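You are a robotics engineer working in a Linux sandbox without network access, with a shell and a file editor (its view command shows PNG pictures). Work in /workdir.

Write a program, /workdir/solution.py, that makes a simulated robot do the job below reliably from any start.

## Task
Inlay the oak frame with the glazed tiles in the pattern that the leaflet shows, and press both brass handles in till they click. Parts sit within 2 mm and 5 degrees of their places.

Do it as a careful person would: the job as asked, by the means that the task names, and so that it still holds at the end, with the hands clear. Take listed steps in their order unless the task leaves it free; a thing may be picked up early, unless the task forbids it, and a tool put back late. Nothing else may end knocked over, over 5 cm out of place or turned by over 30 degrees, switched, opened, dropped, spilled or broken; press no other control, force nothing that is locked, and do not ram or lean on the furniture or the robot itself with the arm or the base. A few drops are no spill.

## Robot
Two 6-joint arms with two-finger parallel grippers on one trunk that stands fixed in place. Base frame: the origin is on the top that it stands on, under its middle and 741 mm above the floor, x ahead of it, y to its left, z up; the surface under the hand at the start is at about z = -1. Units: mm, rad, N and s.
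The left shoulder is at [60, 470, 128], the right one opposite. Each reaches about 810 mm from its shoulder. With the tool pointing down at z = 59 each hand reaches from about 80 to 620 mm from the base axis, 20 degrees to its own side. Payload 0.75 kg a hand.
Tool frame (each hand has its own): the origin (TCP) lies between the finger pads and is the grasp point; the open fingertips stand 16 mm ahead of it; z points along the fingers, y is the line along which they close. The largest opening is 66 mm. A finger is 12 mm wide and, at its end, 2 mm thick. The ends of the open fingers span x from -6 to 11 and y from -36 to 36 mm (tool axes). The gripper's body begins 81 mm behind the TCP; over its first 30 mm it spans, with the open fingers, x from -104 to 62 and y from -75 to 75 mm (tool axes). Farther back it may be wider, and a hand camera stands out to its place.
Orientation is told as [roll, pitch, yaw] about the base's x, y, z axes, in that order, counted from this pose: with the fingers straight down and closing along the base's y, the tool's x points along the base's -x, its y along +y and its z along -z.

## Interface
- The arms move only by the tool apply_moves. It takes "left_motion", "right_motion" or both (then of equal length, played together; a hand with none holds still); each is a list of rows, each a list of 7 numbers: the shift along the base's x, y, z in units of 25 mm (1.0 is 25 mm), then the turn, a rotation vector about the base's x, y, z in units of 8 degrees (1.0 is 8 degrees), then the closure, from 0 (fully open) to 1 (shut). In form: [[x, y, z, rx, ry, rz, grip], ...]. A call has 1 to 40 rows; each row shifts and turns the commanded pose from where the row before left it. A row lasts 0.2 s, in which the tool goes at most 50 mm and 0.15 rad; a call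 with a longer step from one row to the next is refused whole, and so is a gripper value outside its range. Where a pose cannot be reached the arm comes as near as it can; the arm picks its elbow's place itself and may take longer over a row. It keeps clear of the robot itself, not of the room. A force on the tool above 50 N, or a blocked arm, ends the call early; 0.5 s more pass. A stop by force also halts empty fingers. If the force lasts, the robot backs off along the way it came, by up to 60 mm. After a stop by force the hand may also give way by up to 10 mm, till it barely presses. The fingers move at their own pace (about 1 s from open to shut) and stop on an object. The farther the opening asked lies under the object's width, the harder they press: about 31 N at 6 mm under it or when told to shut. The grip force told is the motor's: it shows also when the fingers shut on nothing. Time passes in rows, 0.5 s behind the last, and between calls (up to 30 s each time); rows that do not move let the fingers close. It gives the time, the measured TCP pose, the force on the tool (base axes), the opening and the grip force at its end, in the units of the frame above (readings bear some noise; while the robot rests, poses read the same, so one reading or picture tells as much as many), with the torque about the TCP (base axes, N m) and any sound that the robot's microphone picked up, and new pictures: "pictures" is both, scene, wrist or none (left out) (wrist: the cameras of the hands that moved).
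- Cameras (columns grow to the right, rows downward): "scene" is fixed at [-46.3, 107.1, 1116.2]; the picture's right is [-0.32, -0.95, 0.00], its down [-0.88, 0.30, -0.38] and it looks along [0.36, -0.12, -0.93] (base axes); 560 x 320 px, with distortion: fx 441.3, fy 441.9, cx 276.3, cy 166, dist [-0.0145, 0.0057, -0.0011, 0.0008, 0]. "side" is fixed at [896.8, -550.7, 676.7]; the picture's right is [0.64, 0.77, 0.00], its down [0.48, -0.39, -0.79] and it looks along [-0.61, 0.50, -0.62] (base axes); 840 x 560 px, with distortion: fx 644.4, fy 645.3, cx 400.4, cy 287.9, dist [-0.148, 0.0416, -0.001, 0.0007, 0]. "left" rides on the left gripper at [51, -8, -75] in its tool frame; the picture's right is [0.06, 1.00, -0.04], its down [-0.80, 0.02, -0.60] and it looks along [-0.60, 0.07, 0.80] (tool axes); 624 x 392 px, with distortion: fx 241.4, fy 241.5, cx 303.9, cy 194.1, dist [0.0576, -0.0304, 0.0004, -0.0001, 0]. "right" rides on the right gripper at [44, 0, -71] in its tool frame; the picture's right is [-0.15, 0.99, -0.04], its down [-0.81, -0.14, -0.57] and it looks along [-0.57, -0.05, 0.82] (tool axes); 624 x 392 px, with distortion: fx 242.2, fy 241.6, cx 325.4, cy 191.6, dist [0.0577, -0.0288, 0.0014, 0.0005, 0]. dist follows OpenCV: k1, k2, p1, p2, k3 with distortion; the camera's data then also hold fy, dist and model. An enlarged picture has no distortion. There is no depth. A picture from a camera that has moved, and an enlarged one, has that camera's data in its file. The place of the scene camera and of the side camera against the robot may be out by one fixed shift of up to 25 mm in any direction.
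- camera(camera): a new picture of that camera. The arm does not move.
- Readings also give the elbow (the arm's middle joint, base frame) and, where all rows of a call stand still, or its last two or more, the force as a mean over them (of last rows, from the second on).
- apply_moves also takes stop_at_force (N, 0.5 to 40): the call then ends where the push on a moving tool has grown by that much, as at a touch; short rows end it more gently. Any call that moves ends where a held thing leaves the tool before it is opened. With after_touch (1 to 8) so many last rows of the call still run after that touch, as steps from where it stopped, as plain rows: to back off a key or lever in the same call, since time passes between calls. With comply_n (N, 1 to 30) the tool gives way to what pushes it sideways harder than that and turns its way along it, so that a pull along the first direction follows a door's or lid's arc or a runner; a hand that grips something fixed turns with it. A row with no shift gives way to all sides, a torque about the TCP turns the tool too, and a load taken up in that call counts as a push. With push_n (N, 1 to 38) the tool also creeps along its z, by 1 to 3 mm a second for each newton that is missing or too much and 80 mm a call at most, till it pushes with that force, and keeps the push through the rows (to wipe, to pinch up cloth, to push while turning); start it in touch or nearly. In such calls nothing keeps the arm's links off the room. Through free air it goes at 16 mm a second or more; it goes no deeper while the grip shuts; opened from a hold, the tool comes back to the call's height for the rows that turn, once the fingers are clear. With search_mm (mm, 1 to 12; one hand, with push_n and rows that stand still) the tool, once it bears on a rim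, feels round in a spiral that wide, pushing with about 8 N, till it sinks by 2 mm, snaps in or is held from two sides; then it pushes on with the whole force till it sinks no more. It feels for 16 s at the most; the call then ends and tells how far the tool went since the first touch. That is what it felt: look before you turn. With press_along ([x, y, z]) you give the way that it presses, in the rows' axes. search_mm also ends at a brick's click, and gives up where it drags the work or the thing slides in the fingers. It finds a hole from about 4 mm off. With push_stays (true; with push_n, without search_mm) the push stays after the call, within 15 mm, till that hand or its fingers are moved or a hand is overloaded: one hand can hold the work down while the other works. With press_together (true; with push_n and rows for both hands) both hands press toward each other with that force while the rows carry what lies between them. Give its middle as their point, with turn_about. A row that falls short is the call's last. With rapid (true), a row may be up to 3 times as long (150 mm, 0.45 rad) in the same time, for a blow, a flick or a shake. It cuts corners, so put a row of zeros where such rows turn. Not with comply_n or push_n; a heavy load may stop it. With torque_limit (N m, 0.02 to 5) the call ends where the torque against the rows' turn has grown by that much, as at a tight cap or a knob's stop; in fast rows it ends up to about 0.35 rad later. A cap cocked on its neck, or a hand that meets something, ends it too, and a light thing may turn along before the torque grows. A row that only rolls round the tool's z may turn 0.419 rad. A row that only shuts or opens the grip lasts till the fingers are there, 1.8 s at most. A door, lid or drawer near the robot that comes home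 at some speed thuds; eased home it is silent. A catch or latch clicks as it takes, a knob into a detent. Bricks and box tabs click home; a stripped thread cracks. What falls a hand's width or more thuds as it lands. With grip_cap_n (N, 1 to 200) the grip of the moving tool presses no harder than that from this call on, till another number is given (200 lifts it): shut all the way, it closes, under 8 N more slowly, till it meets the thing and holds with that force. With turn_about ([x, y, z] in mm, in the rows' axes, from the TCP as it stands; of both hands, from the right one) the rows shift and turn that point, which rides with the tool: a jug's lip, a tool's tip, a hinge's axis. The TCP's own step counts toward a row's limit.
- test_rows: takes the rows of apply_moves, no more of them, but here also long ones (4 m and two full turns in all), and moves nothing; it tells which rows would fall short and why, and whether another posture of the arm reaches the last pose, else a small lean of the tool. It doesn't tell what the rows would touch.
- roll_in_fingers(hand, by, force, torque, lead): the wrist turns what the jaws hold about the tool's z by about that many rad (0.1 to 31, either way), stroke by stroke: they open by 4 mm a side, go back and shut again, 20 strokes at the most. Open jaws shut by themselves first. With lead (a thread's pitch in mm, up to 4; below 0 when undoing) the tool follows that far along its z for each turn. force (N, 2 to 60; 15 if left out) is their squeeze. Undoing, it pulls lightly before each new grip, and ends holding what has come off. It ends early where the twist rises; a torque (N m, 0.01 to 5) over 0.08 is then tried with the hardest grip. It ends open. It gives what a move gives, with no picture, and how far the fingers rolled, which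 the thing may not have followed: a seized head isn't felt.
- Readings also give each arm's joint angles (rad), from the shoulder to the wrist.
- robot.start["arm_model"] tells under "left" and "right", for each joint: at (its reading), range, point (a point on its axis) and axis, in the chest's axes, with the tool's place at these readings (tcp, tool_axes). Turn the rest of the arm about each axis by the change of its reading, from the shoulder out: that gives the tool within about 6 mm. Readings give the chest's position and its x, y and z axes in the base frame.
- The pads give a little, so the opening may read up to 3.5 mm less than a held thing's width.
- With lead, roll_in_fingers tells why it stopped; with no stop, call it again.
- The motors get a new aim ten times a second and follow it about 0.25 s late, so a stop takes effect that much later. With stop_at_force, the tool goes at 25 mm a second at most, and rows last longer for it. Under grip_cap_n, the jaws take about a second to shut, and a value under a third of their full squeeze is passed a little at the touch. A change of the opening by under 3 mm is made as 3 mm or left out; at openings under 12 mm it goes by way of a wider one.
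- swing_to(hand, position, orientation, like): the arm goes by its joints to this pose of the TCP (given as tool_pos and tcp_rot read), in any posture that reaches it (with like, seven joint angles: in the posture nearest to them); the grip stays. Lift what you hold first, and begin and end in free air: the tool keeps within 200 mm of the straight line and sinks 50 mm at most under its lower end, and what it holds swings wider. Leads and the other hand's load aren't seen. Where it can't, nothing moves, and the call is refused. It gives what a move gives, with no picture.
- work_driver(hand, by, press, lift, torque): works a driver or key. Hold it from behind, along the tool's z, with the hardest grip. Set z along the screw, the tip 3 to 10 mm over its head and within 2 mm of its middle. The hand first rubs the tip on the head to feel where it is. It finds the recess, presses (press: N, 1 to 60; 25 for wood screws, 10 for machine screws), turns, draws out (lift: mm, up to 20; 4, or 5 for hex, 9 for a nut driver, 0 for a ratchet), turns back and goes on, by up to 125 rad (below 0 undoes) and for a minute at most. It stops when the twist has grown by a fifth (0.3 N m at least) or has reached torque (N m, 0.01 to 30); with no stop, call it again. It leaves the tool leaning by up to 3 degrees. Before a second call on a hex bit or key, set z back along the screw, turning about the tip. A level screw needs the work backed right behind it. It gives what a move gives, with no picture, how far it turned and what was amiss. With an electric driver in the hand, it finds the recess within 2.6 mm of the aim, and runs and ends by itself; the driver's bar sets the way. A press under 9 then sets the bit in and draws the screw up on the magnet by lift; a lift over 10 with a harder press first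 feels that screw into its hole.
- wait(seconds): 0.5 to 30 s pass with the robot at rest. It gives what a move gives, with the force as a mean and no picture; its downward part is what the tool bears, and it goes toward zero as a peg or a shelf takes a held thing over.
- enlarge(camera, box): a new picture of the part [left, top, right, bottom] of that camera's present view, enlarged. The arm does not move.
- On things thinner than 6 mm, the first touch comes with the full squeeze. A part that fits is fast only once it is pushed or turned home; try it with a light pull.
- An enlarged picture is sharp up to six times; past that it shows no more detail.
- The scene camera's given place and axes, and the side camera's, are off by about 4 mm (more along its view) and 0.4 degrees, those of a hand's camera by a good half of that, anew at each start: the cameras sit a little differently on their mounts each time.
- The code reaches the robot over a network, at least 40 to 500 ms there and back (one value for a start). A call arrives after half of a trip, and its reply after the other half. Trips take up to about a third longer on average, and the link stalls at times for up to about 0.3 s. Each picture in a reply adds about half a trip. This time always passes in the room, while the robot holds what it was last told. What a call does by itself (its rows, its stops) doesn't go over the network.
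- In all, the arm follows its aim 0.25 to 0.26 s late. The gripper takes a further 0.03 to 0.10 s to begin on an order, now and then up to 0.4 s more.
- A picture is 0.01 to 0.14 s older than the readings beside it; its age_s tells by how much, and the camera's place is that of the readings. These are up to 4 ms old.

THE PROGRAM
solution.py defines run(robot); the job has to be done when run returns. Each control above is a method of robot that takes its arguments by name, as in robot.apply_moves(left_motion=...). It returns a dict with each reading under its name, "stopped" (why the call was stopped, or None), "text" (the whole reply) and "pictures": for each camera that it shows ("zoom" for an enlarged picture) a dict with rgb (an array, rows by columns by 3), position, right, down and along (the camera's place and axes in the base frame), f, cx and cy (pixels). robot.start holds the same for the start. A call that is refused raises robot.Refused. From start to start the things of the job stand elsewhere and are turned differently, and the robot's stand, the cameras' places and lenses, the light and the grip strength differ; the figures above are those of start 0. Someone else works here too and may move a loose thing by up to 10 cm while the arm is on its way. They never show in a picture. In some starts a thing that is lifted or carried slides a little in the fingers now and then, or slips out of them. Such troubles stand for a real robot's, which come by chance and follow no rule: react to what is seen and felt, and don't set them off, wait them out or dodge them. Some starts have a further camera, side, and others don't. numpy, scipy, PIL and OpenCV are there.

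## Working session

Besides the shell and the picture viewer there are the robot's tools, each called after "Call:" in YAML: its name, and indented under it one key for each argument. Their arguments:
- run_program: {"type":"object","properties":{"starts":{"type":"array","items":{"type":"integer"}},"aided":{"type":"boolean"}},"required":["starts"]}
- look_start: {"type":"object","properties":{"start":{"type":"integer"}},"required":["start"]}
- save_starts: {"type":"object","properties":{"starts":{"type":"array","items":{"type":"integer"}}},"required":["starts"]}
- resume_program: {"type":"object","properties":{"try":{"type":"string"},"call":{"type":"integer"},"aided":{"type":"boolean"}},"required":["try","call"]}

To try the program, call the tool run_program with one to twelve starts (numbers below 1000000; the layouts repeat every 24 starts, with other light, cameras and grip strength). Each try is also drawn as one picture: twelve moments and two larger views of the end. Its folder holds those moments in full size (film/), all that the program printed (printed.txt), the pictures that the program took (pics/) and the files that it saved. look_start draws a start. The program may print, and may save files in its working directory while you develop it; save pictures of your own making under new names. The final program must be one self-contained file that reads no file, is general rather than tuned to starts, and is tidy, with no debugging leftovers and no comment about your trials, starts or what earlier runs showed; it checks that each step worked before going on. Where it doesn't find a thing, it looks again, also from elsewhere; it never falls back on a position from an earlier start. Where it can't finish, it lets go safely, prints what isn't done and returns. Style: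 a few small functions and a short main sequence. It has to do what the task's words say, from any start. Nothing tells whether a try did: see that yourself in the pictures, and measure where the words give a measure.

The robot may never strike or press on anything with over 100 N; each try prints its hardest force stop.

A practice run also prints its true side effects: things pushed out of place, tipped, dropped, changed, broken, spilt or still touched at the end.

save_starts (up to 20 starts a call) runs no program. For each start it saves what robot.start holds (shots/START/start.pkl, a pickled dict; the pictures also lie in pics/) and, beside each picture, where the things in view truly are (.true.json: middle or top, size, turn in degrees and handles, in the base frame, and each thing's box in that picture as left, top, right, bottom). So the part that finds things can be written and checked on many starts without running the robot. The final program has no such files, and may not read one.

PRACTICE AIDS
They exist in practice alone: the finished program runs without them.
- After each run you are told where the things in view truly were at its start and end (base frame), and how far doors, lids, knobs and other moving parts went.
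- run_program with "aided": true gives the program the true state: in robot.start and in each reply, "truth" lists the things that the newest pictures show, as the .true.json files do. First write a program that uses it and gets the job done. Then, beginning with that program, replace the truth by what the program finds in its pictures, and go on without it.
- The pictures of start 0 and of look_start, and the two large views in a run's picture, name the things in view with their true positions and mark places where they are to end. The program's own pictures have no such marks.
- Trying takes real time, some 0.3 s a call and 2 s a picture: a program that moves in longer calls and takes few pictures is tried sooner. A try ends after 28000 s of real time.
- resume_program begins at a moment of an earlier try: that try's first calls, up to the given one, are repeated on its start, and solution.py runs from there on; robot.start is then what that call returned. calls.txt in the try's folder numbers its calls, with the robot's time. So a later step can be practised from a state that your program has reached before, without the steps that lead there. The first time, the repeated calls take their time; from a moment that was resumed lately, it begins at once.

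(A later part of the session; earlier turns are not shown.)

```bash
cd /workdir && cat src/50_bench.py src/60_plan.py
```

```text
# ---------------------------------------------------------------- what lies where

class Thing:
    """A body at a place; for a part also what is known of its colour."""

    def __init__(self, shape, place):
        self.shape, self.place = shape, place
        self.tint, self.seen_close, self.score = np.zeros(2), False, 1.0

    @property
    def middle(self):
        return carry(self.place, self.shape.middle)

    @property
    def corners(self):
        return carry(self.place, self.shape.corners)

    @property
    def core(self):
        return carry(self.place, self.shape.core)

    @property
    def colour(self):
        red, yellow = self.tint
        if self.shape is HANDLE:
            return "brass"
        if self.shape is SMALL or (self.shape is SQUARE and red - yellow / 2 > 0.25):
            return "red"
        if self.shape is SQUARE and red < -0.12:
            return "teal"
        return "yellow" if yellow > 0.55 else "white"

    def distance(self, points):
        return self.shape.distance(carry(inv(self.place), points))

    def misfit(self, goal):
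        """How far its corners are from where they would be at the goal: sideways and in height."""
        gaps = self.corners - carry(self.nearest(goal), self.shape.corners)
        return norm(gaps[:, :2], axis=1).max(), abs(gaps[:, 2]).max()

    def nearest(self, goal):
        """Of the poses that come to the same as the goal, the one that is least turned from its own."""
        return max((goal @ twin for twin in self.shape.twins), key=lambda place: place[:3, 0] @ self.place[:3, 0])

    def note_colour(self, view):
        """Glare only ever pales a glaze, so the strongest tint seen is kept."""
        self.tint = max(self.tint, view.tint(self.core), key=norm)


class Slot:
    """A part's place in the frame."""

    def __init__(self, colour, shape, place):
        self.colour, self.shape, self.place, self.filled = colour, shape, place, False

    def __str__(self):
        return f"{self.colour} {self.shape.name} at {self.place[:2, 3].round()}"


def clearance(things, points, most=30.0):
    """How far each point is from the nearest of the things, up to `most`."""
    flat = np.reshape(points, (-1, 3))
    result, low, high = np.full(len(flat), most), flat.min(0) - most, flat.max(0) + most
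    for thing in things:
        corners = thing.corners
        if (corners.max(0) > low).all() and (corners.min(0) < high).all():
            near = flat[:, 2] < corners[:, 2].max() + most
            result[near] = np.minimum(result[near], thing.distance(flat[near]))
    return result.reshape(np.shape(points)[:-1])


def resting(shape, attitude, spot):
    """The shape in this attitude with its middle over the spot and its lowest point at its level."""
    offset = np.append(carry(attitude, shape.middle)[:2], (shape.corners @ attitude[2, :3]).min())
    return pose(spot - offset) @ attitude


def recognise(view, shapes, spots, radius):
    """Unknown things of these shapes within `radius` of a spot, the best seen first."""
    things = []
    for rare in (0, 1):
        for shape in shapes:
            guesses = [resting(shape, yawed(yaw) @ attitude, spot) for spot in spots for attitude in shape.attitudes[rare]
                       for yaw in range(0, 360 // (len(shape.twins) if attitude[2, 2] == 1 else 1), 6 + 3 * rare)]
            for guess, tilt in product(search(view, shape, guesses, radius), (DEG / 4, 20 * DEG)[rare:]):
                place, found = fit([view], shape, guess, 4, (10, 10, 4, tilt, tilt, 10 * DEG))
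                print('      ', getattr(shape, 'name', 'strip'), rare, round(found, 2)) if VERBOSE>1 else 0 #DEV
                thing = Thing(shape, place)
                thing.note_colour(view)
                thing.score = found - 0.03 * (rare + (tilt > DEG)) + 0.1 * (shape is HANDLE) - ((place - guess)[2, 3] / 30) ** 2
                if thing.score > 0.55 and clearance(view.known, thing.core).min() > -0.5:
                    things.append(thing)
        if any(thing.score > 0.85 and thing.shape is not STRIP for thing in things):
            break
    return sorted(things, key=lambda thing: -thing.score)


class Bench:
    """The frame, the loose parts and all that the hands have to keep clear of."""

    def __init__(self, frame, view):
        guesses = [raised(frame, -BOARD) @ yawed(yaw) for yaw in np.arange(-8, 8.1, 0.5)]
        mat, found = best_fit([view], MAT, search(view, MAT, guesses, 120, 2.5), reach=8,
                              spread=(20, 20, 0.01, 1e-4, 1e-4, DEG))
        guesses = [mat @ pose((0, -175, MAT.bottom)) @ yawed(yaw) @ turned(60 * DEG * X) for yaw in range(170, 191)]
        leaflet, shown = best_fit([view], LEAFLET, search(view, LEAFLET, guesses, 100, 2.5), reach=10,
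                                  spread=(20, 20, 0.1, DEG, DEG, 3 * DEG))
        if min(found, shown) < 0.35:
            raise Trouble("the mat or the leaflet was not found")
        self.frame, self.mat = Thing(FRAME, frame), Thing(MAT, mat)
        self.furniture = [Thing(EASEL, leaflet), Thing(TRUNK, np.eye(4))]
        self.slots = [Slot(colour, shape, place) for colour, shape, places in STEPS for place in places]
        self.loose, self.doubtful, self.empty = [], [], []
        self.bare = self.patches(view)

    def place(self, slot):
        return self.frame.place @ slot.place

    def patches(self, view):
        """The tone that the view shows at each slot."""
        pixels = [view.pixels(carry(self.place(slot), slot.shape.core)).astype(int).T for slot in self.slots]
        return np.array([np.median(view.tones[rows, columns], axis=0) for columns, rows in pixels])

    def slot_at(self, thing):
        """The slot of its shape that the thing lies in, or nearly so."""
        return next((slot for slot in self.slots if slot.shape is thing.shape and thing.misfit(self.place(slot))[0] < 9), None)

    def laid(self):
        return [Thing(slot.shape, self.place(slot)) for slot in self.slots if slot.filled]

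    def ground(self):
        strips = [thing for thing in self.loose if thing.shape is STRIP]
        return [Thing(TABLE, self.mat.place), self.mat, self.frame] + self.laid() + strips

    def obstacles(self, but=None):
        return self.ground() + self.furniture + [thing for thing in self.loose if thing is not but]

    def under(self, point):
        """The spot on the table, mat or frame under the point."""
        column = grid(point[:1], point[1:2], self.mat.place[2, 3] + np.arange(30, -13, -0.5))
        return column[np.argmax(clearance(self.ground(), column) < 0.25)]

    def put_right(self, thing, view):
        """Shift the thing along the line of sight till it rests on the ground, and level it on even ground."""
        if self.slot_at(thing):
            return
        tilt, rough = np.cross(thing.place[:3, 2], Z), np.ptp([self.under(point)[2] for point in thing.core[3::4]])
        if norm(tilt) < (4 if rough > 1 else 12) * DEG:
            thing.place = pose(thing.middle, tilt) @ pose(-thing.middle) @ thing.place
        shifts = np.outer(np.arange(16, -9, -0.25), unit((view.camera - thing.place)[:3, 3]))
        touching = clearance(self.ground(), thing.corners + shifts[:, None]).min(1) < 0.1
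        thing.place = pose(shifts[touching.argmax()] * touching.any()) @ thing.place

    def missing(self):
        """The shapes of which fewer lie about than are still needed."""
        needed = [slot.shape for slot in self.slots if not slot.filled] + 2 * [STRIP]
        return {shape for shape in needed if sum(thing.shape is shape for thing in self.loose) < needed.count(shape)}

    def leads(self, view):
        """Spots where the view shows corners that nothing known accounts for, the plainest first."""
        level = self.mat.place[2, 3]
        reach = (abs(view.ground(np.indices(view.size).T.reshape(-1, 2), level)[:, :2] - (330, 0)) < (330, 660)).all(1)
        known = [carry(self.furniture[0].place, LEAFLET.corners), *TRUNK.pieces]
        known += [carry(self.mat.place, [a, b, a + MAT.bottom * Z, b + MAT.bottom * Z]) for a, b, _ in MAT.sides]
        known = np.max([0.7 * view.cover(self.frame.corners), *map(view.cover, known)], axis=0)
        slopes = gradients(cv2.GaussianBlur(view.rgb.astype(np.float32), (0, 0), 1.3))
        slopes *= reach.reshape(known.shape) * (1 - cv2.dilate(known, np.ones((11, 11)))) / (slopes[0] + slopes[1] + 60)
        window = int(35 * view.f / (view.camera[2, 3] - level))
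        while True:
            unknown = cv2.erode(view.unknown(), np.ones((9, 9)))
            xx, yy, xy = (cv2.blur(part * unknown, (window, window)) for part in slopes)
            pixel = cv2.minMaxLoc(xx + yy - np.hypot(xx - yy, 2 * xy))[3]
            print('   strength', (xx + yy - np.hypot(xx - yy, 2 * xy)).max()) if VERBOSE else 0 #DEV
            slopes *= cv2.circle(np.ones_like(unknown), pixel, window // 2, 0, -1)
            yield self.under(view.ground(pixel, level + THICK / 2)[0])

    def renew(self, view):
        """Forget the loose things; see where the frame now is, and which slots are plainly empty."""
        guesses = [self.frame.place @ yawed(yaw) for yaw in range(-30, 31, 2)]
        place, found = best_fit([view], FRAME, [self.frame.place] + search(view, FRAME, guesses, 110, 2),
                                reach=6, spread=(10, 10, 0.01, 1e-4, 1e-4, 2 * DEG))
        print('  renew', round(found, 2), d6(self.frame.place, place)) #DEV
        if found > 0.3 and self.frame.misfit(place)[0] > 0.7:
            self.frame.place = place
        self.empty = [slot for slot, change in zip(self.slots, self.patches(view) - self.bare)
                      if norm(change) < 0.18 and not slot.filled and slot.shape is not HANDLE]
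        self.loose, self.doubtful = [], []

    def survey(self, view):
        """Follow up the leads in the view till all parts are found."""
        view.known = self.loose + self.laid()
        for spot in islice(self.leads(view), 18 + len(self.slots) - len(view.known)):
            if not self.missing():
                break
            print('   lead', spot.round()) if VERBOSE else 0 #DEV
            for thing in recognise(view.crop(spot, 110), (SQUARE, LARGE, SMALL, HANDLE, STRIP), [spot], 40):
                pocket = self.slot_at(thing) in self.empty
                self.put_right(thing, view)
                if not pocket and clearance(view.known, thing.core).min() > -0.5:
                    print('      ', getattr(thing.shape, 'name', 'strip'), p6(thing.place), round(thing.score, 2), thing.tint) if VERBOSE else 0 #DEV
                    for things in (self.loose, view.known) if thing.score > 0.78 else [self.doubtful]:
                        things.append(thing)
# ---------------------------------------------------------------- choosing arm, grasp and way

Plan = namedtuple("Plan", "arm grasp aside width goal slot")    # no slot: the goal is a stop on the way


def room(obstacles, tools, pieces):
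    """For each tool pose, how far these pieces of the hand keep from the obstacles."""
    points = np.concatenate(pieces, axis=-2)
    placed = points @ np.swapaxes(tools[..., :3, :3], -1, -2) + tools[..., None, :3, 3]
    return (clearance(obstacles, placed, 24.0) - 0.05 * (TIP[2] - points[..., 2]).clip(0)).min(-1)


def strain(arms, obstacles, tools):
    """For each arm and tool pose, how awkward it is; infinite where it can't be had."""
    tilt = np.arccos(-tools[:, 2, 2].clip(-1, 1))
    costs = []
    for arm in arms:
        joints, margins = arm.solve(tools)
        fine = (margins > 0.15) & arm.reaches(raised(tools, 55)) & (tilt < 66 * DEG)
        cost = (tilt / 0.45) ** 2 + 0.4 / margins.clip(0.1) + 0.1 * joints[:, 5] ** 2
        costs.append(np.where(fine, cost + np.tanh(abs(joints - arm.joints).max(1)), np.inf))
    costs = np.array(costs)
    some = np.isfinite(costs).any(0)
    if some.any():
        costs[:, some] += np.where(room(obstacles, tools[some], BODY + [piece - 45 * Z for piece in BODY[1::2]]) > 2, 0, np.inf)
    return costs


def pick_costs(arms, obstacles, shape, place):
    """For each arm and grasp the cost of picking the part up there, and for each grasp its best shift."""
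    tools = place @ shape.grasps
    costs = strain(arms, obstacles, tools) + shape.costs
    costs[~np.array([arm.reaches(tools @ pose(-45 * Z)) for arm in arms])] = np.inf
    some, best = np.isfinite(costs).any(0), np.zeros(len(tools), int)
    shifts = grid([0], (0, -3, 3), shape.depth * np.array([0, -0.25, -0.5, -0.68]))
    if some.any():
        gaps = np.array([room(obstacles, tools[some] @ pose(shift), fingers(shape.widths[some] + 10)) for shift in shifts])
        extras = np.where(gaps > 0.3, 0.7 * (3 - gaps).clip(0), np.inf) + abs(shifts) @ [[0], [0.4], [1.2]]
        costs[:, some] += extras.min(0)
        best[some] = extras.argmin(0)
    return costs, shifts[best]


def put_costs(arms, obstacles, shape, place):
    """For each arm and grasp the cost of setting the part down there."""
    tools = raised(place, 11) @ shape.grasps
    costs = strain(arms, obstacles, place @ shape.grasps)
    some = np.isfinite(costs).any(0)
    if some.any():
        costs[:, some] += np.where(room(obstacles, tools[some], fingers(shape.widths[some] + 6)) > 0.5, 0, np.inf)
    return costs


def stops(bench, thing):
    """Where a part may be set down on its way, the last stop first."""
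    shape, frame = thing.shape, bench.frame.place
    if shape is HANDLE:     # leaning on a short end of the frame, to be gripped anew from above
        yield [frame @ facing(x * (OUTER[0] - 4), y, (x, 0), RIM + TUBE) @ turned(52 * DEG * X) @ pose(-BAR * Z)
               for x, y in product((-1, 1), (0, -40, 40))]
    spots = [*grid([120], (0, -70, 70), [0]), *carry(frame, grid((-220, 220), (-40, 40), [0]))]
    attitudes = [shape.attitudes[0]] + ([] if shape is HANDLE else [shape.tipped(48)])
    for kinds in attitudes:
        yield [resting(shape, yawed(yaw) @ kind, bench.under(spot))
               for spot, kind, yaw in product(spots, kinds, range(0, 360, 45))]


def easiest(arms, obstacles, spots):
    """The arm and tool pose that bring the fingertips to one of the spots with least strain."""
    tools, _, costs = pinches([(spot, 0, 0) for spot in spots])
    costs = costs + strain(arms, obstacles, tools)
    if costs.min() == np.inf:
        raise Trouble(f"no hand gets to {spots[0][:3, 3].round()}")
    arm, tool = np.unravel_index(costs.argmin(), costs.shape)
    return arms[arm], tools[tool]


def plan_move(arms, bench, thing, slots, failures):
    """The next move that brings the part to one of the slots, by as few stops as can be."""
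    shape, obstacles = thing.shape, bench.obstacles(but=thing)
    others = bench.furniture + bench.laid() + [other for other in bench.loose if other is not thing]
    picks, shifts = pick_costs(arms, obstacles, shape, thing.place)
    picks += 2 * max(0, failures - 1) * np.random.default_rng(failures).random(picks.shape)
    onward = np.full(picks.shape, np.inf)
    for stage, places in enumerate(chain([map(bench.place, slots)], stops(bench, thing))):
        goals, costs = [], [np.full(picks.shape, np.inf)]
        for index, place in enumerate(places):
            part = Thing(shape, place)
            if stage == 0 or clearance(others, np.vstack([part.corners, part.core])).min() > 10:
                rest = (pick_costs(arms, obstacles, shape, place)[0] + onward).min() if stage else 0
                for twin in shape.twins * int(rest < np.inf):
                    goals.append((place @ twin, None if stage else slots[index]))
                    costs.append(put_costs(arms, obstacles, shape, place @ twin) + rest)
        totals = costs + picks
        goal, arm, grasp = np.unravel_index(totals.argmin(), totals.shape)
        if totals.min() < np.inf:
            print('  plan', stage, arms[arm].name, 'cost', totals.min().round(1), 'pick', p6(thing.place @ shape.grasps[grasp] @ DOWN), shifts[grasp], 'put', p6(goals[goal - 1][0] @ shape.grasps[grasp] @ DOWN)) #DEV
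            return Plan(arms[arm], shape.grasps[grasp] @ pose(shifts[grasp]), shifts[grasp, 1], shape.widths[grasp], *goals[goal - 1])
        onward = np.minimum(onward, np.min(costs, axis=0))
    raise Trouble(f"no way was found to move the {thing.colour} {shape.name}")
```

```bash
cd /workdir && cat src/70_job.py src/80_errand.py
```

```text
# ---------------------------------------------------------------- the robot at the bench

class Worker:
    """Both arms and the scene camera at the bench."""

    def __init__(self, robot):
        self.arms, self.scene = [Arm(robot, "left"), Arm(robot, "right")], Camera(robot, "scene")
        self.stand_clear()
        seen = find_frame(self.scene)
        frame = calibrate(self.arms, seen)
        self.scene_pose = frame @ inv(seen) @ camera_pose(self.scene.whole)
        view = self.scene.scan(self.scene_pose, 4)
        keep('cal', frame=frame, seen=seen, arms={a.name: (a.zero, a.mount) for a in self.arms}); print('frame', p6(frame)) #DEV
        self.bench = Bench(frame, view)

    def other(self, arm):
        return self.arms[arm is self.arms[0]]

    def stand_clear(self):
        for arm in self.arms:
            arm.anchor()
            arm.park()
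            arm.grip(OPEN)

    def go(self, arm, goal, load=()):
        """Travel to the goal as low as the way is clear; `load` holds points of a carried part."""
        pieces = [*fingers(max(arm.width, arm.opening)), *BODY, *load]
        for height, gap in ((62, 8), (80, 8), (100, 6), (130, 3), (170, 0), (220, -5)):
            height += self.bench.mat.place[2, 3]
            path = arm.route(goal, height)
            tools = np.array([arm.pose_at(joints) for ends in zip([arm.joints, *path], path) for joints in np.linspace(*ends, 3)])
            if room(self.bench.obstacles(), tools[tools[:, 2, 3] > height - 2], pieces).min() > gap:
                return arm.follow(path)
        raise Trouble(f"the {arm.name} hand has no clear way")

    def watch(self, arm, point):
        """Bring the hand's camera to look at the point from the arm's own side."""
        arm.opening = OPEN
        self.go(arm, pose(point + (0, 215 * arm.side, 155)) @ yawed(-90 * arm.side) @ turned(-45 * DEG * Y) @ DOWN)

    def reach(self, arm, goal, opening):
        """Send the empty hand to the goal, once the other one is out of its way."""
        other, arm.opening = self.other(arm), opening
        if other.side * other.pose[1, 3] < 400 or other.pose[2, 3] < 150:
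            self.watch(other, np.array([320, 200 * other.side, 20]))
        self.go(arm, goal)

    def take_stock(self):
        """Find the loose parts anew: with the scene camera, and with the hands' cameras if some are missing."""
        self.stand_clear()
        view = self.scene.scan(self.scene_pose, 4)
        self.bench.renew(view)
        self.bench.survey(view)
        keep('scan', view, frame=self.bench.frame.place, filled=[s.filled for s in self.bench.slots]); print('  missing', [getattr(s, 'name', 'strip') for s in self.bench.missing()]) #DEV
        for (x, y, z, pitch), arm in product([(440, 130, 140, 0), (400, 370, 220, 0.45), (230, 150, 200, 0.2)], self.arms):
            if self.bench.missing():
                self.reach(arm, pose((x, y * arm.side, z), pitch * Y) @ DOWN, OPEN)
                view = arm.masked(arm.camera.scan(arm.pose @ arm.mount, 2))
                self.bench.survey(view)
                keep('hscan', view); print('  missing', [getattr(s, 'name', 'strip') for s in self.bench.missing()]) #DEV
        keep('stock', loose=[(getattr(t.shape, 'name', 'strip'), t.place, t.tint, t.score) for t in self.bench.loose]) #DEV

    def frame_views(self, arm, part):
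        """Views from both hands of the frame and the part, their cameras put right by the frame."""
        bench, watcher = self.bench, self.other(arm)
        views = [arm.look(), arm.masked(watcher.look(bench.frame.corners, 15), BODY)]
        self.note = '' #DEV
        for view in views:
            view.blockers = bench.laid() + [part]
            place, found = fit([view], FRAME, bench.frame.place, 4, (1.0, 0.2 * DEG))
            keep('frameview', view, nominal=bench.frame.place, frame=place, part=part.place, shape=part.shape.name, filled=[s.filled for s in bench.slots]); self.note += ' F%.2f %s' % (found, d6(bench.frame.place, place)) #DEV
            view.camera = bench.frame.place @ inv(place) @ view.camera
            view.blockers = bench.laid() + [bench.frame]
        if found < 0.4:
            raise Trouble("the frame is not where it was")
        return views

    def touch(self, spots, opening):
        """Set the fingertips down on one of the spots; gives the arm."""
        arm, tool = easiest(self.arms, self.bench.obstacles(), spots)
        self.reach(arm, raised(tool, 9), opening)
        arm.settle(raised(tool, 4), 0.8)
        arm.move(raised(tool, -1), 3)
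        return arm

    def press(self, handle):
        """Press the handle down with two fingertips on its bar; tells whether it clicked."""
        arm = self.touch([pose(carry(handle.place, BAR * Z) + TUBE * Z, (heading(handle.place[:, 0]) + np.pi / 2) * Z)], 36)
        start, rest, give, clicked = arm.pose, arm.aim, arm.yielding(-Z), False
        for force in range(8, 50, 5):
            if not clicked and arm.force[2] < 41:
                reply = arm.send(list(np.linspace(arm.aim, rest + force * give, 3)[1:]))
                clicked = "click" in reply["text"]
                print('   press', force, arm.force, d6(start, arm.pose), arm.width, [l for l in reply['text'].split('\n') if not l.startswith(('left', 'right', 'chest', 't:'))]) #DEV
        arm.send(list(np.linspace(arm.aim, rest, 4)[1:]))
        arm.move(raised(start, 25))
        return clicked

    def nudge(self, tile, goal):
        """Slide a tile that rides on its pocket's edge toward its place, with the fingertips on top of it."""
        top, home = (carry(place, (*tile.shape.middle[:2], THICK)) for place in (tile.place, tile.nearest(goal)))
        way = unit((home - top + 20 * tile.place[:3, 2]) * (1, 1, 0))
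        arm = self.touch([pose(top) @ yawed(yaw) for yaw in range(0, 180, 30)], 0)
        start, give = arm.pose, arm.yielding(-3 * Z)
        arm.follow([joints + give for joints in arm.straight(start, pose(4 * way) @ start, 1)])
        arm.move(raised(arm.pose, 30))

    def seat(self, part, slot):
        """See to it that a part at its slot is right home."""
        goal, fast = self.bench.place(slot), part.shape is not HANDLE
        for _ in range(4):
            arm = min(self.arms, key=lambda arm: norm(arm.pose[:3, 3] - goal[:3, 3]))
            if abs(self.other(arm).pose[1, 3] - goal[1, 3]) > 240:
                self.watch(self.other(arm), goal[:3, 3])
            views = self.frame_views(arm, part)
            part.place, _ = track(views, part.shape, part.place, (2, 2, *part.shape.play[2:5], 2 * DEG))
            aside, height = part.misfit(goal)
            keep('measure', place=part.place); print('  SEAT', slot, round(aside, 2), round(height, 2), d6(part.nearest(goal), part.place), self.note) #DEV
            if fast and aside < 1.9 and height < 1.5:
                slot.filled = True
                return self.bench.loose.remove(part)
            if part.shape is HANDLE:
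                fast = self.press(part) or fast
            else:
                self.nudge(part, goal)
                part.place = goal
        raise Trouble(f"the {slot} does not go home")
# ---------------------------------------------------------------- moving one part

class Errand:
    """One part's move from where it lies to one of the slots, or to a stop on the way."""

    def __init__(self, worker, part, slots, failures):
        self.worker, self.bench, self.part, self.shape = worker, worker.bench, part, part.shape
        self.slots, self.failures = slots, failures
        self.arm = self.plan = self.origin = None
        self.held = None                # the part's pose in the tool frame while it is gripped

    def inspect(self):
        """Find the part again from close by."""
        part, view = self.part, self.arm.look([self.part.middle], 70)
        view.known = [thing for thing in self.bench.loose if thing is not part and thing.shape is part.shape]
        guesses = [found.place for found in recognise(view, [self.shape], [self.bench.under(part.middle)], 28)[:3]]
        prior = part.place #DEV
        part.place, found = best_fit([view], self.shape, [part.place] + guesses, reach=4)
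        keep('inspect', view, shape=self.shape.name, place=part.place, prior=prior, found=found); free = part.place #DEV
        if found < 0.55:
            raise Trouble(f"a {self.shape.name} is not where it was seen")
        part.tint, part.seen_close = part.tint * (1 if part.seen_close else 0.6), True
        part.note_colour(view)
        self.bench.put_right(part, view)
        print('  inspect', self.arm.name[0], round(found, 2), p6(part.place), d6(part.place, free), view.tint(part.core)) #DEV

    def look_over(self):
        """Take a first close look with the hand that gets there best."""
        spots = [pose(self.part.middle + 62 * Z) @ yawed(yaw) for yaw in range(0, 180, 20)]
        self.arm, tool = easiest(self.worker.arms, self.bench.obstacles(), spots)
        self.worker.reach(self.arm, tool, OPEN)
        self.inspect()

    def approach(self):
        """Plan the move and bring the hand over the part, till the plan stands the look from there."""
        for _ in range(5):
            self.plan = plan = plan_move(self.worker.arms, self.bench, self.part, self.slots, self.failures)
            over = self.part.place @ plan.grasp @ pose(-45 * Z)
            if plan.arm is self.arm and abs(self.arm.path([over])[0] - self.arm.joints).max() < 0.4:
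                return
            self.arm = plan.arm
            self.worker.reach(self.arm, over, OPEN)
            self.inspect()
        raise Trouble(f"no grasp of the {self.shape.name} stands a closer look")

    def look_again(self, spread):
        view = self.arm.look(self.part.corners, 10)
        prior = self.part.place; keep('again', view, shape=self.shape.name, place=prior) #DEV
        self.part.place, _ = track([view], self.shape, self.part.place, spread)
        self.part.note_colour(view)
        KEEP[-1].update(place=self.part.place, prior=prior); print('  again', d6(inv(self.arm.pose) @ prior, inv(self.arm.pose) @ self.part.place)) #DEV

    def pick(self):
        """Grip the part and lift it."""
        arm, plan, part = self.arm, self.plan, self.part
        arm.opening = plan.width + 10
        arm.move(part.place @ plan.grasp @ pose(-17 * Z), 14)
        self.look_again((1.5, 1.5, 0.3, *self.shape.play[3:]))
        tool = part.place @ plan.grasp
        arm.settle(tool @ pose(-13 * Z), 1.3, 5)
        arm.move(tool @ pose(-0.7 * Z), 4)
        arm.settle(tool, 0.7, 6)
        held, miss = inv(arm.pose) @ part.place, (inv(tool) @ arm.pose)[:3, 3]
        if norm(miss) < 3:
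            arm.grip(max(0, plan.width - 9))
        print('  gripped', miss, arm.width, plan.width, arm.force) #DEV
        if not -4 < arm.width - plan.width < 2.5:
            self.let_go(10)
            raise Trouble(f"the {self.shape.name} was not gripped well")
        twist = between(inv(plan.grasp), held)
        self.held = moved(held, np.r_[0, plan.aside - (held @ plan.grasp)[1, 3], 0, -twist[3], 0, -twist[5]])
        self.origin = arm.pose
        self.bench.loose.remove(part)
        arm.move(raised(arm.pose, 25))
        part.place = arm.pose @ self.held
        self.look_again(self.shape.play)
        self.held = inv(arm.pose) @ part.place

    def bring(self, goal):
        self.worker.go(self.arm, goal @ inv(self.held), [carry(self.held, self.shape.corners)])

    def let_go(self, gap=6):
        self.held = None
        self.arm.grip(min(OPEN, self.plan.width + gap))
        self.arm.move(self.arm.pose @ pose(-28 * Z))

    def put_back(self):
        """Set the part down where it was taken, if it is still in the hand."""
        for arm in self.worker.arms:
            arm.anchor()
        if self.held is not None and self.arm.width > self.plan.width - 5:
            self.arm.move(raised(self.arm.pose, 15))
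            self.bring(raised(self.origin, 8) @ self.held)
            self.arm.settle(raised(self.origin, 2), 1.2, 3)
            self.let_go()

    def align(self, goal, within, held):
        """Steer the held part to the goal by sight; gives its pose from the tool, as the arm reckons that."""
        arm, part = self.arm, self.part
        for _ in range(8):
            arm.settle(goal @ inv(held), 0.6 * within)
            part.place = arm.pose @ held
            views = self.worker.frame_views(arm, part)
            tool = views[0].camera @ inv(arm.mount)
            part.place, shifted = track(views, self.shape, tool @ self.held, self.shape.play)
            keep('measure', place=part.place); print('   align', np.round(part.misfit(goal), 2), d6(goal, part.place), 'held', d6(self.held, inv(tool) @ part.place), self.worker.note) #DEV
            self.held, held = inv(tool) @ part.place if shifted else self.held, inv(arm.pose) @ part.place
            part.note_colour(views[0])
            if part.colour != self.plan.slot.colour:
                raise Trouble(f"the {self.shape.name} is not {self.plan.slot.colour} after all")
            if np.less(part.misfit(goal), (within, within + 1)).all():
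                return held
            within += 0.07
        raise Trouble(f"the {self.shape.name} could not be lined up")

    def lowest(self, held):
        """How far over the goal the part has to be let go for the opening fingers to touch nothing."""
        heights = np.arange(2.5, 14, 0.5)
        tools = np.array([raised(self.plan.goal, height) @ inv(held) for height in heights])
        return heights[np.minimum(room(self.bench.obstacles(), tools, fingers(self.plan.width + 6)), 1.2).argmax()]

    def insert(self):
        """Line the part up over its slot, lower it in and let it go."""
        arm, part, handle = self.arm, self.part, self.shape is HANDLE
        goal = self.plan.goal @ pose({LARGE: 0.5, SMALL: -0.5}.get(self.shape, 0) * Y)     # a little away from the rim
        self.bring(raised(goal, THICK + 6))
        self.worker.watch(self.worker.other(arm), goal[:3, 3])
        held = self.align(raised(goal, THICK + 4), 1.5, self.held)
        for _ in range(5):
            arm.move(raised(goal, RIM + 2.5) @ inv(held), 3)
            held = self.align(raised(goal, RIM + 2.5), 0.8, held)
            low = raised(goal, 3 if handle else max(4.5, self.lowest(held)))
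            arm.move(low @ inv(held), 2)
            arm.settle(low @ inv(held), 0.6, 1 if handle else 6)
            part.place = arm.pose @ held
            print('   lowered', np.round(part.misfit(low), 2), d6(goal, part.place), arm.force) #DEV
            if np.less(part.misfit(low), (3, 3.2) if handle else (0.9, 2)).all():
                self.let_go(14 if handle else 6)
                part.place = low if handle else self.plan.goal
                return
        raise Trouble(f"the {self.shape.name} did not go in")

    def set_down(self):
        """Leave the part at its stop; a tile that is tipped up is swept over onto its underside."""
        arm, goal = self.arm, raised(self.plan.goal, self.lowest(self.held))
        self.bring(raised(goal, 7))
        arm.settle(goal @ inv(self.held), 0.8, 8)
        if self.plan.width == THICK:
            arm.grip(THICK + 8)
            arm.move(pose(8 * Z - 35 * unit(goal[:3, 2] * (1, 1, 0))) @ arm.pose, 5)
        self.let_go(10)
        self.part.place = self.plan.goal

    def do(self):
        self.look_over()
        slot = self.bench.slot_at(self.part)
        if self.part.colour != self.slots[0].colour:
            return
        if slot not in self.slots or self.failures % 3 == 2:
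            self.approach()
            self.pick()
            slot = self.plan.slot
            (self.insert if slot else self.set_down)()
            self.bench.loose.append(self.part)
        if slot:
            self.worker.seat(self.part, slot)


def choose(bench, slot, failures):
    """The loose part to try next for this kind of slot."""
    parts = [part for part in bench.loose if part.shape is slot.shape and part.colour == slot.colour]
    parts = parts or [part for part in bench.loose if part.shape is slot.shape and not part.seen_close]
    if parts:
        parts.sort(key=lambda part: (part.colour != "white", not part.seen_close, bench.frame.distance(part.middle)))
        return parts[failures // 3 % len(parts)]
    parts = [part for part in bench.doubtful if part.shape is slot.shape and clearance(bench.loose, part.core).min() > -0.5]
    if not parts:
        raise Trouble(f"no {slot.colour} {slot.shape.name} was found")
    part = sorted(parts, key=lambda part: -part.score)[failures % min(3, len(parts))]
    bench.doubtful.remove(part)
    bench.loose.append(part)
    return part


def fill(worker, slots):
    """Fill the slots of one step of the leaflet; after any trouble, tidy up and look afresh."""
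    failures = 0
    for _ in range(10 * len(slots)):
        open_slots, errand = [slot for slot in slots if not slot.filled], None
        if not open_slots or failures > 7:
            return
        try:
            errand = Errand(worker, choose(worker.bench, slots[0], failures), open_slots, failures)
            print('NEXT', slots[0].colour, slots[0].shape.name, p6(errand.part.place), errand.part.tint, 't=', REC[-1][2].get('t')) #DEV
            errand.do()
            failures *= not any(slot.filled for slot in open_slots)
        except Trouble as trouble:
            print('TROUBLE', trouble, [f.name for f in traceback.extract_tb(trouble.__traceback__)][2:]) #DEV
            failures += 1
            if errand:
                errand.put_back()
            worker.take_stock()


def run(robot):
    worker = Worker(robot)
    worker.take_stock()
    for colour, shape, _ in STEPS[FIRST:]:
        fill(worker, [slot for slot in worker.bench.slots if (slot.colour, slot.shape) == (colour, shape)])
    worker.stand_clear()
    print('RESULT', [str(slot) for slot in worker.bench.slots if not slot.filled]) #DEV
    keep('end', worker.scene.look(worker.scene_pose, worker.bench.frame.corners, 20), frame=worker.bench.frame.place) #DEV
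FIRST = 0 #DEV
```

```bash
cd /workdir && cat exp/recorder.py exp/t_survey.py dev.py sh.py lg.sh build.py; ls; ls runs 2>/dev/null | tail -30
```

```text
import pickle, time, traceback, builtins
np.set_printoptions(suppress=True,linewidth=200,precision=2)
REC=[]; KEEP=[]; VERBOSE=0
def p6(T): return None if T is None else np.r_[T[:3,3],Rotation.from_matrix(T[:3,:3]).as_euler('xyz',degrees=True)].round(1)
def d6(A,B): return (between(A,B)*[1,1,1,57.3,57.3,57.3]).round(1)
def print(*a,**k): builtins.print('[%d]'%len(REC),*a,**k)
def keep(tag,view=None,**k):
    if view is not None and getattr(view,'n',None) is None: k.update(jpg=cv2.imencode('.jpg',view.rgb,[cv2.IMWRITE_JPEG_QUALITY,97,cv2.IMWRITE_JPEG_SAMPLING_FACTOR,cv2.IMWRITE_JPEG_SAMPLING_FACTOR_444])[1],meta=dict(f=view.f,cx=view.centre[0]+.5,cy=view.centre[1]+.5))
    KEEP.append(dict(call=len(REC),tag=tag,n=getattr(view,'n',None),camera=None if view is None else view.camera,clear=None if view is None else cv2.imencode('.png',view.clear)[1],**k))
_vi=View.__init__
def _init(self,picture,camera): _vi(self,picture,camera); self.n=picture.get('n')
View.__init__=_init
class Recorder:
    def __init__(s,robot): s._r=robot; s.start=robot.start; s.Refused=robot.Refused; s.nz=0
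    def __getattr__(s,name):
        def call(**kw):
            try: r=getattr(s._r,name)(**kw)
            except s.Refused as e: REC.append((name,kw,str(e))); raise
            if 'zoom' in r.get('pictures',{}): r['pictures']['zoom']['n']=s.nz; s.nz+=1
            if r.get('truth'): s.truth=r['truth']
            REC.append((name,kw,{k:({c:{a:b for a,b in p.items() if a!='rgb' or c!='zoom'} for c,p in v.items()} if k=='pictures' else v) for k,v in r.items()}))
            return r
        return call
_run=globals().get('run')
def run(robot):
    t0=time.time(); c0=time.process_time()
    try: _run(Recorder(robot))
    except Exception: print(traceback.format_exc())
    finally:
        pickle.dump((robot.start,REC,KEEP),open('rec.pkl','wb')); print('real',round(time.time()-t0),'cpu',round(time.process_time()-c0)); builtins.print(' '*3200)
import sys; sys.path.insert(0,"/workdir")
from dev import *
import dev
from multiprocessing import Pool
def go(run):
    run,_,call=run.partition(':')
    st,rec,K,view=load(run); fr=K[0]['frame']; S=[k for k in K if k['tag']=='scan']; k=[k for k in S if k['call']>=int(call or 0)][0]; v=view(k); t=time.time()
    n=[0]; r0=recognise
    def spy(*a): n[0]+=1; return r0(*a)
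    dev.recognise=spy
    b=Bench(fr,view(S[0]))
    for s,f in zip(b.slots,k.get('filled',[])): s.filled=f
    b.renew(v); b.survey(v); dev.recognise=r0
    O=lambda L:[f"{(t_.colour[0]+t_.shape.name[:2]) if t_.shape is not STRIP else 'st'}{round(t_.score*100)}"+('/%d'%(np.arccos(t_.place[2,2])/DEG) if t_.place[2,2]<.99 else '') for t_ in L]; o=O([t for t in b.loose if t.score<.9])
    print(run[-3:],n[0],'%.0fs'%(time.time()-t),len(b.loose),[getattr(s,'name','strip') for s in b.missing()],' '.join(sorted(o,key=lambda s:s[1:3]+s[0])),'| DOUBT',' '.join(sorted(set(O([r for r in b.doubtful if r.score>.65])))))
    v.clear[:]=1; v.rgb=draw(v,[(t.shape,t.place) for t in b.loose],col=(255,0,255))[...,::-1]
    return topview(v,fr[2,3],(20,620),(-600,600),.8)
runs=sys.argv[1:]
if len(runs)==1: dev.VERBOSE=1
cv2.setNumThreads(1)
with Pool(2) as p: ims=p.map(go,runs)
mont(ims[:6],min(2,len(ims)),960)
if ims[6:]: mont(ims[6:12],2,960,'tmp/b.png')
import os,sys,glob,json,pickle,cv2,numpy as np
os.system('cd /workdir && python3 build.py lib')
exec(open('/workdir/tmp/lib.py').read())
print=builtins.print
from mont import mont
def load(run):
    d=glob.glob('/workdir/runs/%s*'%run)[0]
    start,rec,keep=pickle.load(open(d+'/rec.pkl','rb'))
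    zs=sorted(glob.glob(d+'/pics/*zoom.png'),key=lambda f:int(os.path.basename(f).split('_')[0]))
    metas=[r[2]['pictures']['zoom'] for r in rec if isinstance(r[2],dict) and 'zoom' in r[2].get('pictures',{})]
    def view(k):
        m=dict(k.get('meta') or metas[k['n']]); m['rgb']=cv2.imread(zs[k['n']])[...,::-1].copy() if k.get('jpg') is None else cv2.imdecode(k['jpg'],1)
        v=View(m,k['camera']); v.clear=cv2.imdecode(k['clear'],0); return v
    return start,rec,keep,view
def draw(v,items=(),s=1,col=(255,255,0)):
    im=cv2.resize(v.rgb[...,::-1],None,fx=s,fy=s,interpolation=cv2.INTER_CUBIC)
    for shape,place in items:
        for u in v.outline(shape,place)[1]: cv2.circle(im,tuple(int(round(x)) for x in (u+.5)*s-.5),1,col,-1)
    return im
def p6(T): return np.r_[T[:3,3],Rotation.from_matrix(T[:3,:3]).as_euler('xyz',degrees=True)].round(1)
class Replay:
    class Refused(Exception): pass
    def __init__(s,run):
        d=glob.glob('/workdir/runs/%s*'%run)[0]; s.start,s.rec,s.keep=pickle.load(open(d+'/rec.pkl','rb')); s.i=0
        s.zs=sorted(glob.glob(d+'/pics/*zoom.png'),key=lambda f:int(os.path.basename(f).split('_')[0]))
    def __getattr__(s,name):
        def call(**kw):
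            while s.rec[s.i][0]!=name: s.i+=1
            r=s.rec[s.i][2]; s.i+=1
            if 'zoom' in r.get('pictures',{}): z=r['pictures']['zoom']; z['rgb']=cv2.imread(s.zs[z['n']])[...,::-1].copy()
            return r
        return call
def undist(w,camera,s=1.5):
    H,W=w['rgb'].shape[:2]
    m1,m2=cv2.initUndistortRectifyMap(np.array([[w['f'],0,w['cx']-.5],[0,w['fy'],w['cy']-.5],[0,0,1]]),np.array(w['dist']),None,np.array([[w['f']*s,0,w['cx']*s-.5],[0,w['f']*s,w['cy']*s-.5],[0,0,1]]),(int(W*s),int(H*s)),cv2.CV_32FC1)
    return View(dict(rgb=cv2.remap(w['rgb'],m1,m2,cv2.INTER_CUBIC),f=w['f']*s,cx=w['cx']*s,cy=w['cy']*s),camera)
def toolpose(r,h): return pose(r[h+'_tool_pos'],Rotation.from_euler('xyz',r[h+'_tcp_rot']).as_rotvec())@DOWN
def topview(v,z,x=(-60,760),y=(-620,620),s=1.):
    xs=np.arange(x[1],x[0],-1/s); ys=np.arange(y[1],y[0],-1/s)
    P=np.stack([*np.meshgrid(xs,ys,indexing='ij'),np.full((len(xs),len(ys)),z)],-1)
    return cv2.remap(v.rgb[...,::-1].copy(),v.pixels(P).astype(np.float32),None,cv2.INTER_LINEAR)
SH={getattr(s,'name','strip'):s for s in (SQUARE,LARGE,SMALL,HANDLE,STRIP)}
def shots(run,lo,hi,r=60,w=400):
    """crops with overlays of the kept close views between two call numbers"""
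    st,rec,K,view=load(run); ims=[];names=[]
    for i,k in enumerate(K):
        if not lo<=k['call']<=hi or k['camera'] is None or k['tag']=='scan': continue
        v=view(k); sh=SH[k['shape']]
        if k['tag']=='frameview':
            m=[q for q in K[i:i+3] if q['tag']=='measure']; fr=k.get('nominal',K[0]['frame'])
            pl=k['frame']@inv(fr)@(m[0]['place'] if m else k['part'])
        else: pl=k['place']
        c=v.crop(carry(pl,sh.middle),r); s=w/c.size[0]; im=draw(c,[(sh,pl)],s)
        if k['tag']=='frameview':
            for u in c.outline(FRAME,k['frame'])[1]: cv2.circle(im,tuple(int(round(x)) for x in (u+.5)*s-.5),1,(0,255,0),-1)
        ims.append(im[:w]); names.append('%d %s'%(k['call'],k['tag']))
    return ims,names
import sys; sys.path.insert(0,"/workdir")
from dev import *
a=sys.argv; r=float(a[2]); ims=[];names=[]
for q in a[3:]:
    lo,hi=(q.split('-')*2)[:2]; i,n=shots(a[1],int(lo),int(hi),r,380); ims+=i; names+=n
mont(ims,min(4,len(ims)),380,names=names)
#!/bin/bash
# usage: lg.sh run [grep pattern]
grep -E "${2:-.}" /workdir/runs/$1*/printed.txt | tr -s ' ' | sed 's/\[ /[/g; s/ \]/]/g' | grep -v '^ *$'
import sys,glob,re
mode=sys.argv[1]
parts=[open(f).read().strip('\n') for f in sorted(glob.glob('/workdir/src/*.py'))]
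s='\n\n\n'.join(parts)+'\n'
if mode=='final':
    s=''.join(l for l in s.splitlines(True) if '#DEV' not in l)
else:
    for f in sys.argv[2:]: s+='\n\n'+open(f).read()
    s+='\n\n'+open('/workdir/exp/recorder.py').read()
open('/workdir/tmp/lib.py' if mode=='lib' else '/workdir/solution.py','w').write(s)
build.py
calls.py
dev.py
exp
lg.sh
mont.py
pics
runs
sh.py
shots
solution.py
src
start0
tmp
003_start1
004_start0
005_start0
006_start0
007_start12
008_start0
008_start20
009_start0
011_start0
012_start24
012_start25
012_start26
012_start27
012_start28
012_start29
012_start30
012_start31
012_start32
012_start33
012_start34
012_start35
013_start24
013_start31
013_start35
014_start24
014_start35
015_start24
015_start31
```

```bash
cd /workdir && OMP_NUM_THREADS=1 python3 exp/t_survey.py 013_start24 | grep -v strength | tr -s ' ' | head -120
```

```text
 renew 0.96 [ 0. 0. 0. 0. 0. -0.]
 lead [471. 51. 10.]
 handle [472. 69.2 16.9 96. -0. 57. ] 0.9 [0.42 1.16]
 lead [ 27. -627. -2.]
 large triangle [ 23.2 -642.2 14.4 -93.2 -51.3 90.7] 0.63 [0.33 0.33]
 lead [ 322. -302. 10.]
 square [ 328.8 -321.1 9.9 0. -0. 73.9] 0.97 [-0.08 0.09]
 large triangle [ 343.5 -254.5 9.7 -0. 0. 167. ] 0.95 [-0.01 0.04]
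 lead [255. 429. 10.]
 square [275.6 426.6 9.8 0. -0. 49.8] 0.88 [0.38 1.11]
 lead [465. 251. 10.]
 small triangle [463.8 254.1 9.8 0. -0. 47. ] 0.98 [1.03 0.29]
 lead [196. 407. -2.]
 large triangle [194.2 399.2 18. -0. -0. 90.2] 0.88 [0.12 0.12]
 large triangle [198.6 411.1 -2.2 -0. -0. 89.9] 0.76 [0.12 0.12]
 large triangle [198.5 411. -2.1 -0. -0. 90.5] 0.7 [0.12 0.12]
 large triangle [198.6 411. -2.3 -0. -0. 90.7] 0.69 [0.12 0.12]
 large triangle [196.9 406.4 6. -0. -0. 90.3] 0.69 [0.12 0.12]
 large triangle [198.5 411. -2.2 -0. -0. 90.6] 0.66 [0.12 0.12]
 lead [344. 269. 10.]
 large triangle [341.8 269. 9.9 -0. 0. 165.8] 0.96 [0.11 0.12]
 lead [248. 287. 10.]
 square [261.8 275.4 9.8 0. -0. 14.3] 0.9 [1.03 0.29]
 lead [478. 383. 10.]
 square [ 511.2 422. 30.2 0.6 10.8 -103.7] 0.78 [0.38 1.2 ]
 small triangle [475.4 380.1 9.7 -0. 0. 150. ] 0.76 [0.86 0.23]
 small triangle [475.3 380.2 9.7 -0. 0. 150.7] 0.75 [0.86 0.23]
 small triangle [474.7 380.3 9.8 -0. 0. 152.6] 0.74 [0.86 0.22]
 small triangle [474.7 380.2 9.9 -0. 0. 152.6] 0.72 [0.86 0.22]
 square [513.3 425.3 25.1 14. 1.1 -14.8] 0.71 [0.38 1.2 ]
 small triangle [474.7 380.3 9.7 -0. 0. 152.6] 0.7 [0.86 0.22]
 small triangle [474.6 380.5 9.8 -0. -0. 153.5] 0.7 [0.87 0.23]
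 small triangle [474.6 380.4 9.9 -0. -0. 153.5] 0.7 [0.87 0.23]
 small triangle [475.4 380.1 9.7 -0. 0. 149.7] 0.7 [0.86 0.23]
 small triangle [476.7 379.5 9.9 -0.1 0. 153. ] 0.7 [0.86 0.22]
 small triangle [474.7 380.4 9.8 -0. 0. 152.6] 0.68 [0.86 0.23]
 small triangle [474.6 380.5 9.9 -0. -0. 153.8] 0.67 [0.87 0.23]
 large triangle [ 492.2 412. 18. -26.2 -25.9 -115.8] 0.58 [0.39 0.98]
 large triangle [472.8 365.4 28.5 -0. -34. -95.8] 0.56 [0.86 0.22]
 small triangle [475.1 380.2 9.7 -0. -0. 158. ] 0.56 [0.86 0.23]
 lead [ 235. -187. 10.]
 small triangle [ 233.9 -183.7 9.9 0. -0. -6.1] 0.97 [0.56 0.09]
 lead [ 423. -454. -2.]
 large triangle [ 426. -447.9 9.6 -0.1 -0. 121.8] 0.95 [0.25 1.25]
 lead [ 470. -363. 10.]
 square [ 495. -365. 9.7 -0. -0. 38.2] 0.91 [0.82 0.15]
 lead [ 342. -123. 10.]
 square [ 357.7 -155.1 9.8 0. 0. 77.8] 0.96 [-0.37 0.12]
 lead [462. -87. 10.]
 strip [468.2 -42.7 9.7 0. -0. 89.8] 0.94 [0.4 0.65]
 strip [464.8 -44. 17.3 0. -0. 89.5] 0.94 [0.4 0.65]
 strip [461.4 -45.2 25. 0. -0. 89.4] 0.94 [0.4 0.65]
 lead [ 224. -369. 10.]
 square [ 224.4 -392. 10.7 -4.5 -2.2 54.3] 0.95 [-0.01 0. ]
 lead [ 350. -381. 10.]
 large triangle [ 346.9 -381. 9.7 0. -0. -44.2] 0.96 [0.04 0.34]
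 lead [469. 150. 10.]
 strip [472.7 106.9 9.8 0. -0. 90.1] 0.94 [0.42 0.7 ]
 strip [469.3 104.6 17.4 0. -0. 89.9] 0.94 [0.42 0.7 ]
 strip [466.7 103.6 23.5 0. 0. 88.3] 0.91 [0.42 0.7 ]
 lead [ 425. -148. 10.]
 small triangle [ 431.6 -151.1 9.8 0. 0. -107.2] 0.95 [0.86 0.16]
 handle [ 494.1 -170.5 28.2 110.8 -10.1 -96.5] 0.56 [0.28 0.78]
 lead [ 25. -645. -2.]
 lead [ 151. -645. -2.]
 lead [589. 604. -2.]
 lead [389. 309. 10.]
 square [376.6 332.4 9.9 0. -0. 57.5] 0.96 [-0.48 0.14]
 lead [ 492. -140. 10.]
 handle [ 506.4 -170. 17.1 96. -0. -92.1] 0.9 [0.32 0.99]
 lead [483. 416. 10.]
 square [521.6 434.7 9.8 -0. -0. 72.8] 0.95 [0.38 1.2 ]
 small triangle [474.7 380.3 9.7 -0. 0. 152.6] 0.74 [0.86 0.22]
 small triangle [474.7 380.3 9.8 -0. 0. 152.6] 0.74 [0.86 0.22]
 small triangle [474.6 380.4 9.9 -0. -0. 153.4] 0.74 [0.87 0.23]
 small triangle [475.3 380.2 9.8 -0. 0. 150.7] 0.72 [0.86 0.23]
 small triangle [474.7 380.2 9.8 -0. 0. 152.6] 0.72 [0.86 0.22]
 small triangle [474.7 380.3 9.8 -0. 0. 152.5] 0.7 [0.86 0.22]
 small triangle [474.6 380.5 9.8 -0. -0. 153.6] 0.67 [0.87 0.23]
 small triangle [474.6 380.5 9.8 -0. -0. 153.8] 0.67 [0.87 0.23]
 lead [279. 613. -2.]
 lead [349. 501. -2.]
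 large triangle [346.6 476.4 20.5 0. -0. -16.7] 0.84 [0.12 0.12]
 large triangle [349.8 482.5 11.8 3.8 -1.5 -16.5] 0.83 [0.12 0.12]
 lead [ 381. -551. -2.]
 lead [ 184. -544. -2.]
 large triangle [ 136.8 -508.9 10.3 -89.7 -43.6 118.4] 0.63 [0.07 0.1 ]
 handle [ 138. -523.6 13.4 0.7 -12.1 124.8] 0.59 [0.09 0.08]
 lead [ 320. -561. -2.]
 lead [ 225. -546. -2.]
 lead [436. 607. -2.]
 lead [ 23. -606. -2.]
 large triangle [ 23.2 -645.7 11.8 -93. -46.9 90.3] 0.56 [0.33 0.33]
 lead [247. 183. 28.]
 small triangle [239.3 127.4 36.4 -82. 42.8 76.1] 0.66 [0.4 0.42]
 lead [ 469. -562. -2.]
 lead [314. -53. 19.]
 small triangle [ 294.9 -75.3 29.7 16.9 -19.1 -138.5] 0.68 [0.33 0.33]
 lead [362. 77. 19.]
 lead [328. 131. 19.]
 small triangle [302.5 141. 19.5 0. -0. -45.7] 0.68 [0.43 0.57]
 lead [ 617. -566. -2.]
t24 38 30s 26 ['small triangle'] bha90/95 bha90/95 wla88 wla84 wla83 ysq88 | DOUBT rsm66/84 rsm67 rsm68 rsm68/25 rsm70 rsm72 rsm74 rsm75 rsm76 wla66 wla69 wla70 wla76 ysq71/14 ysq78/10
```

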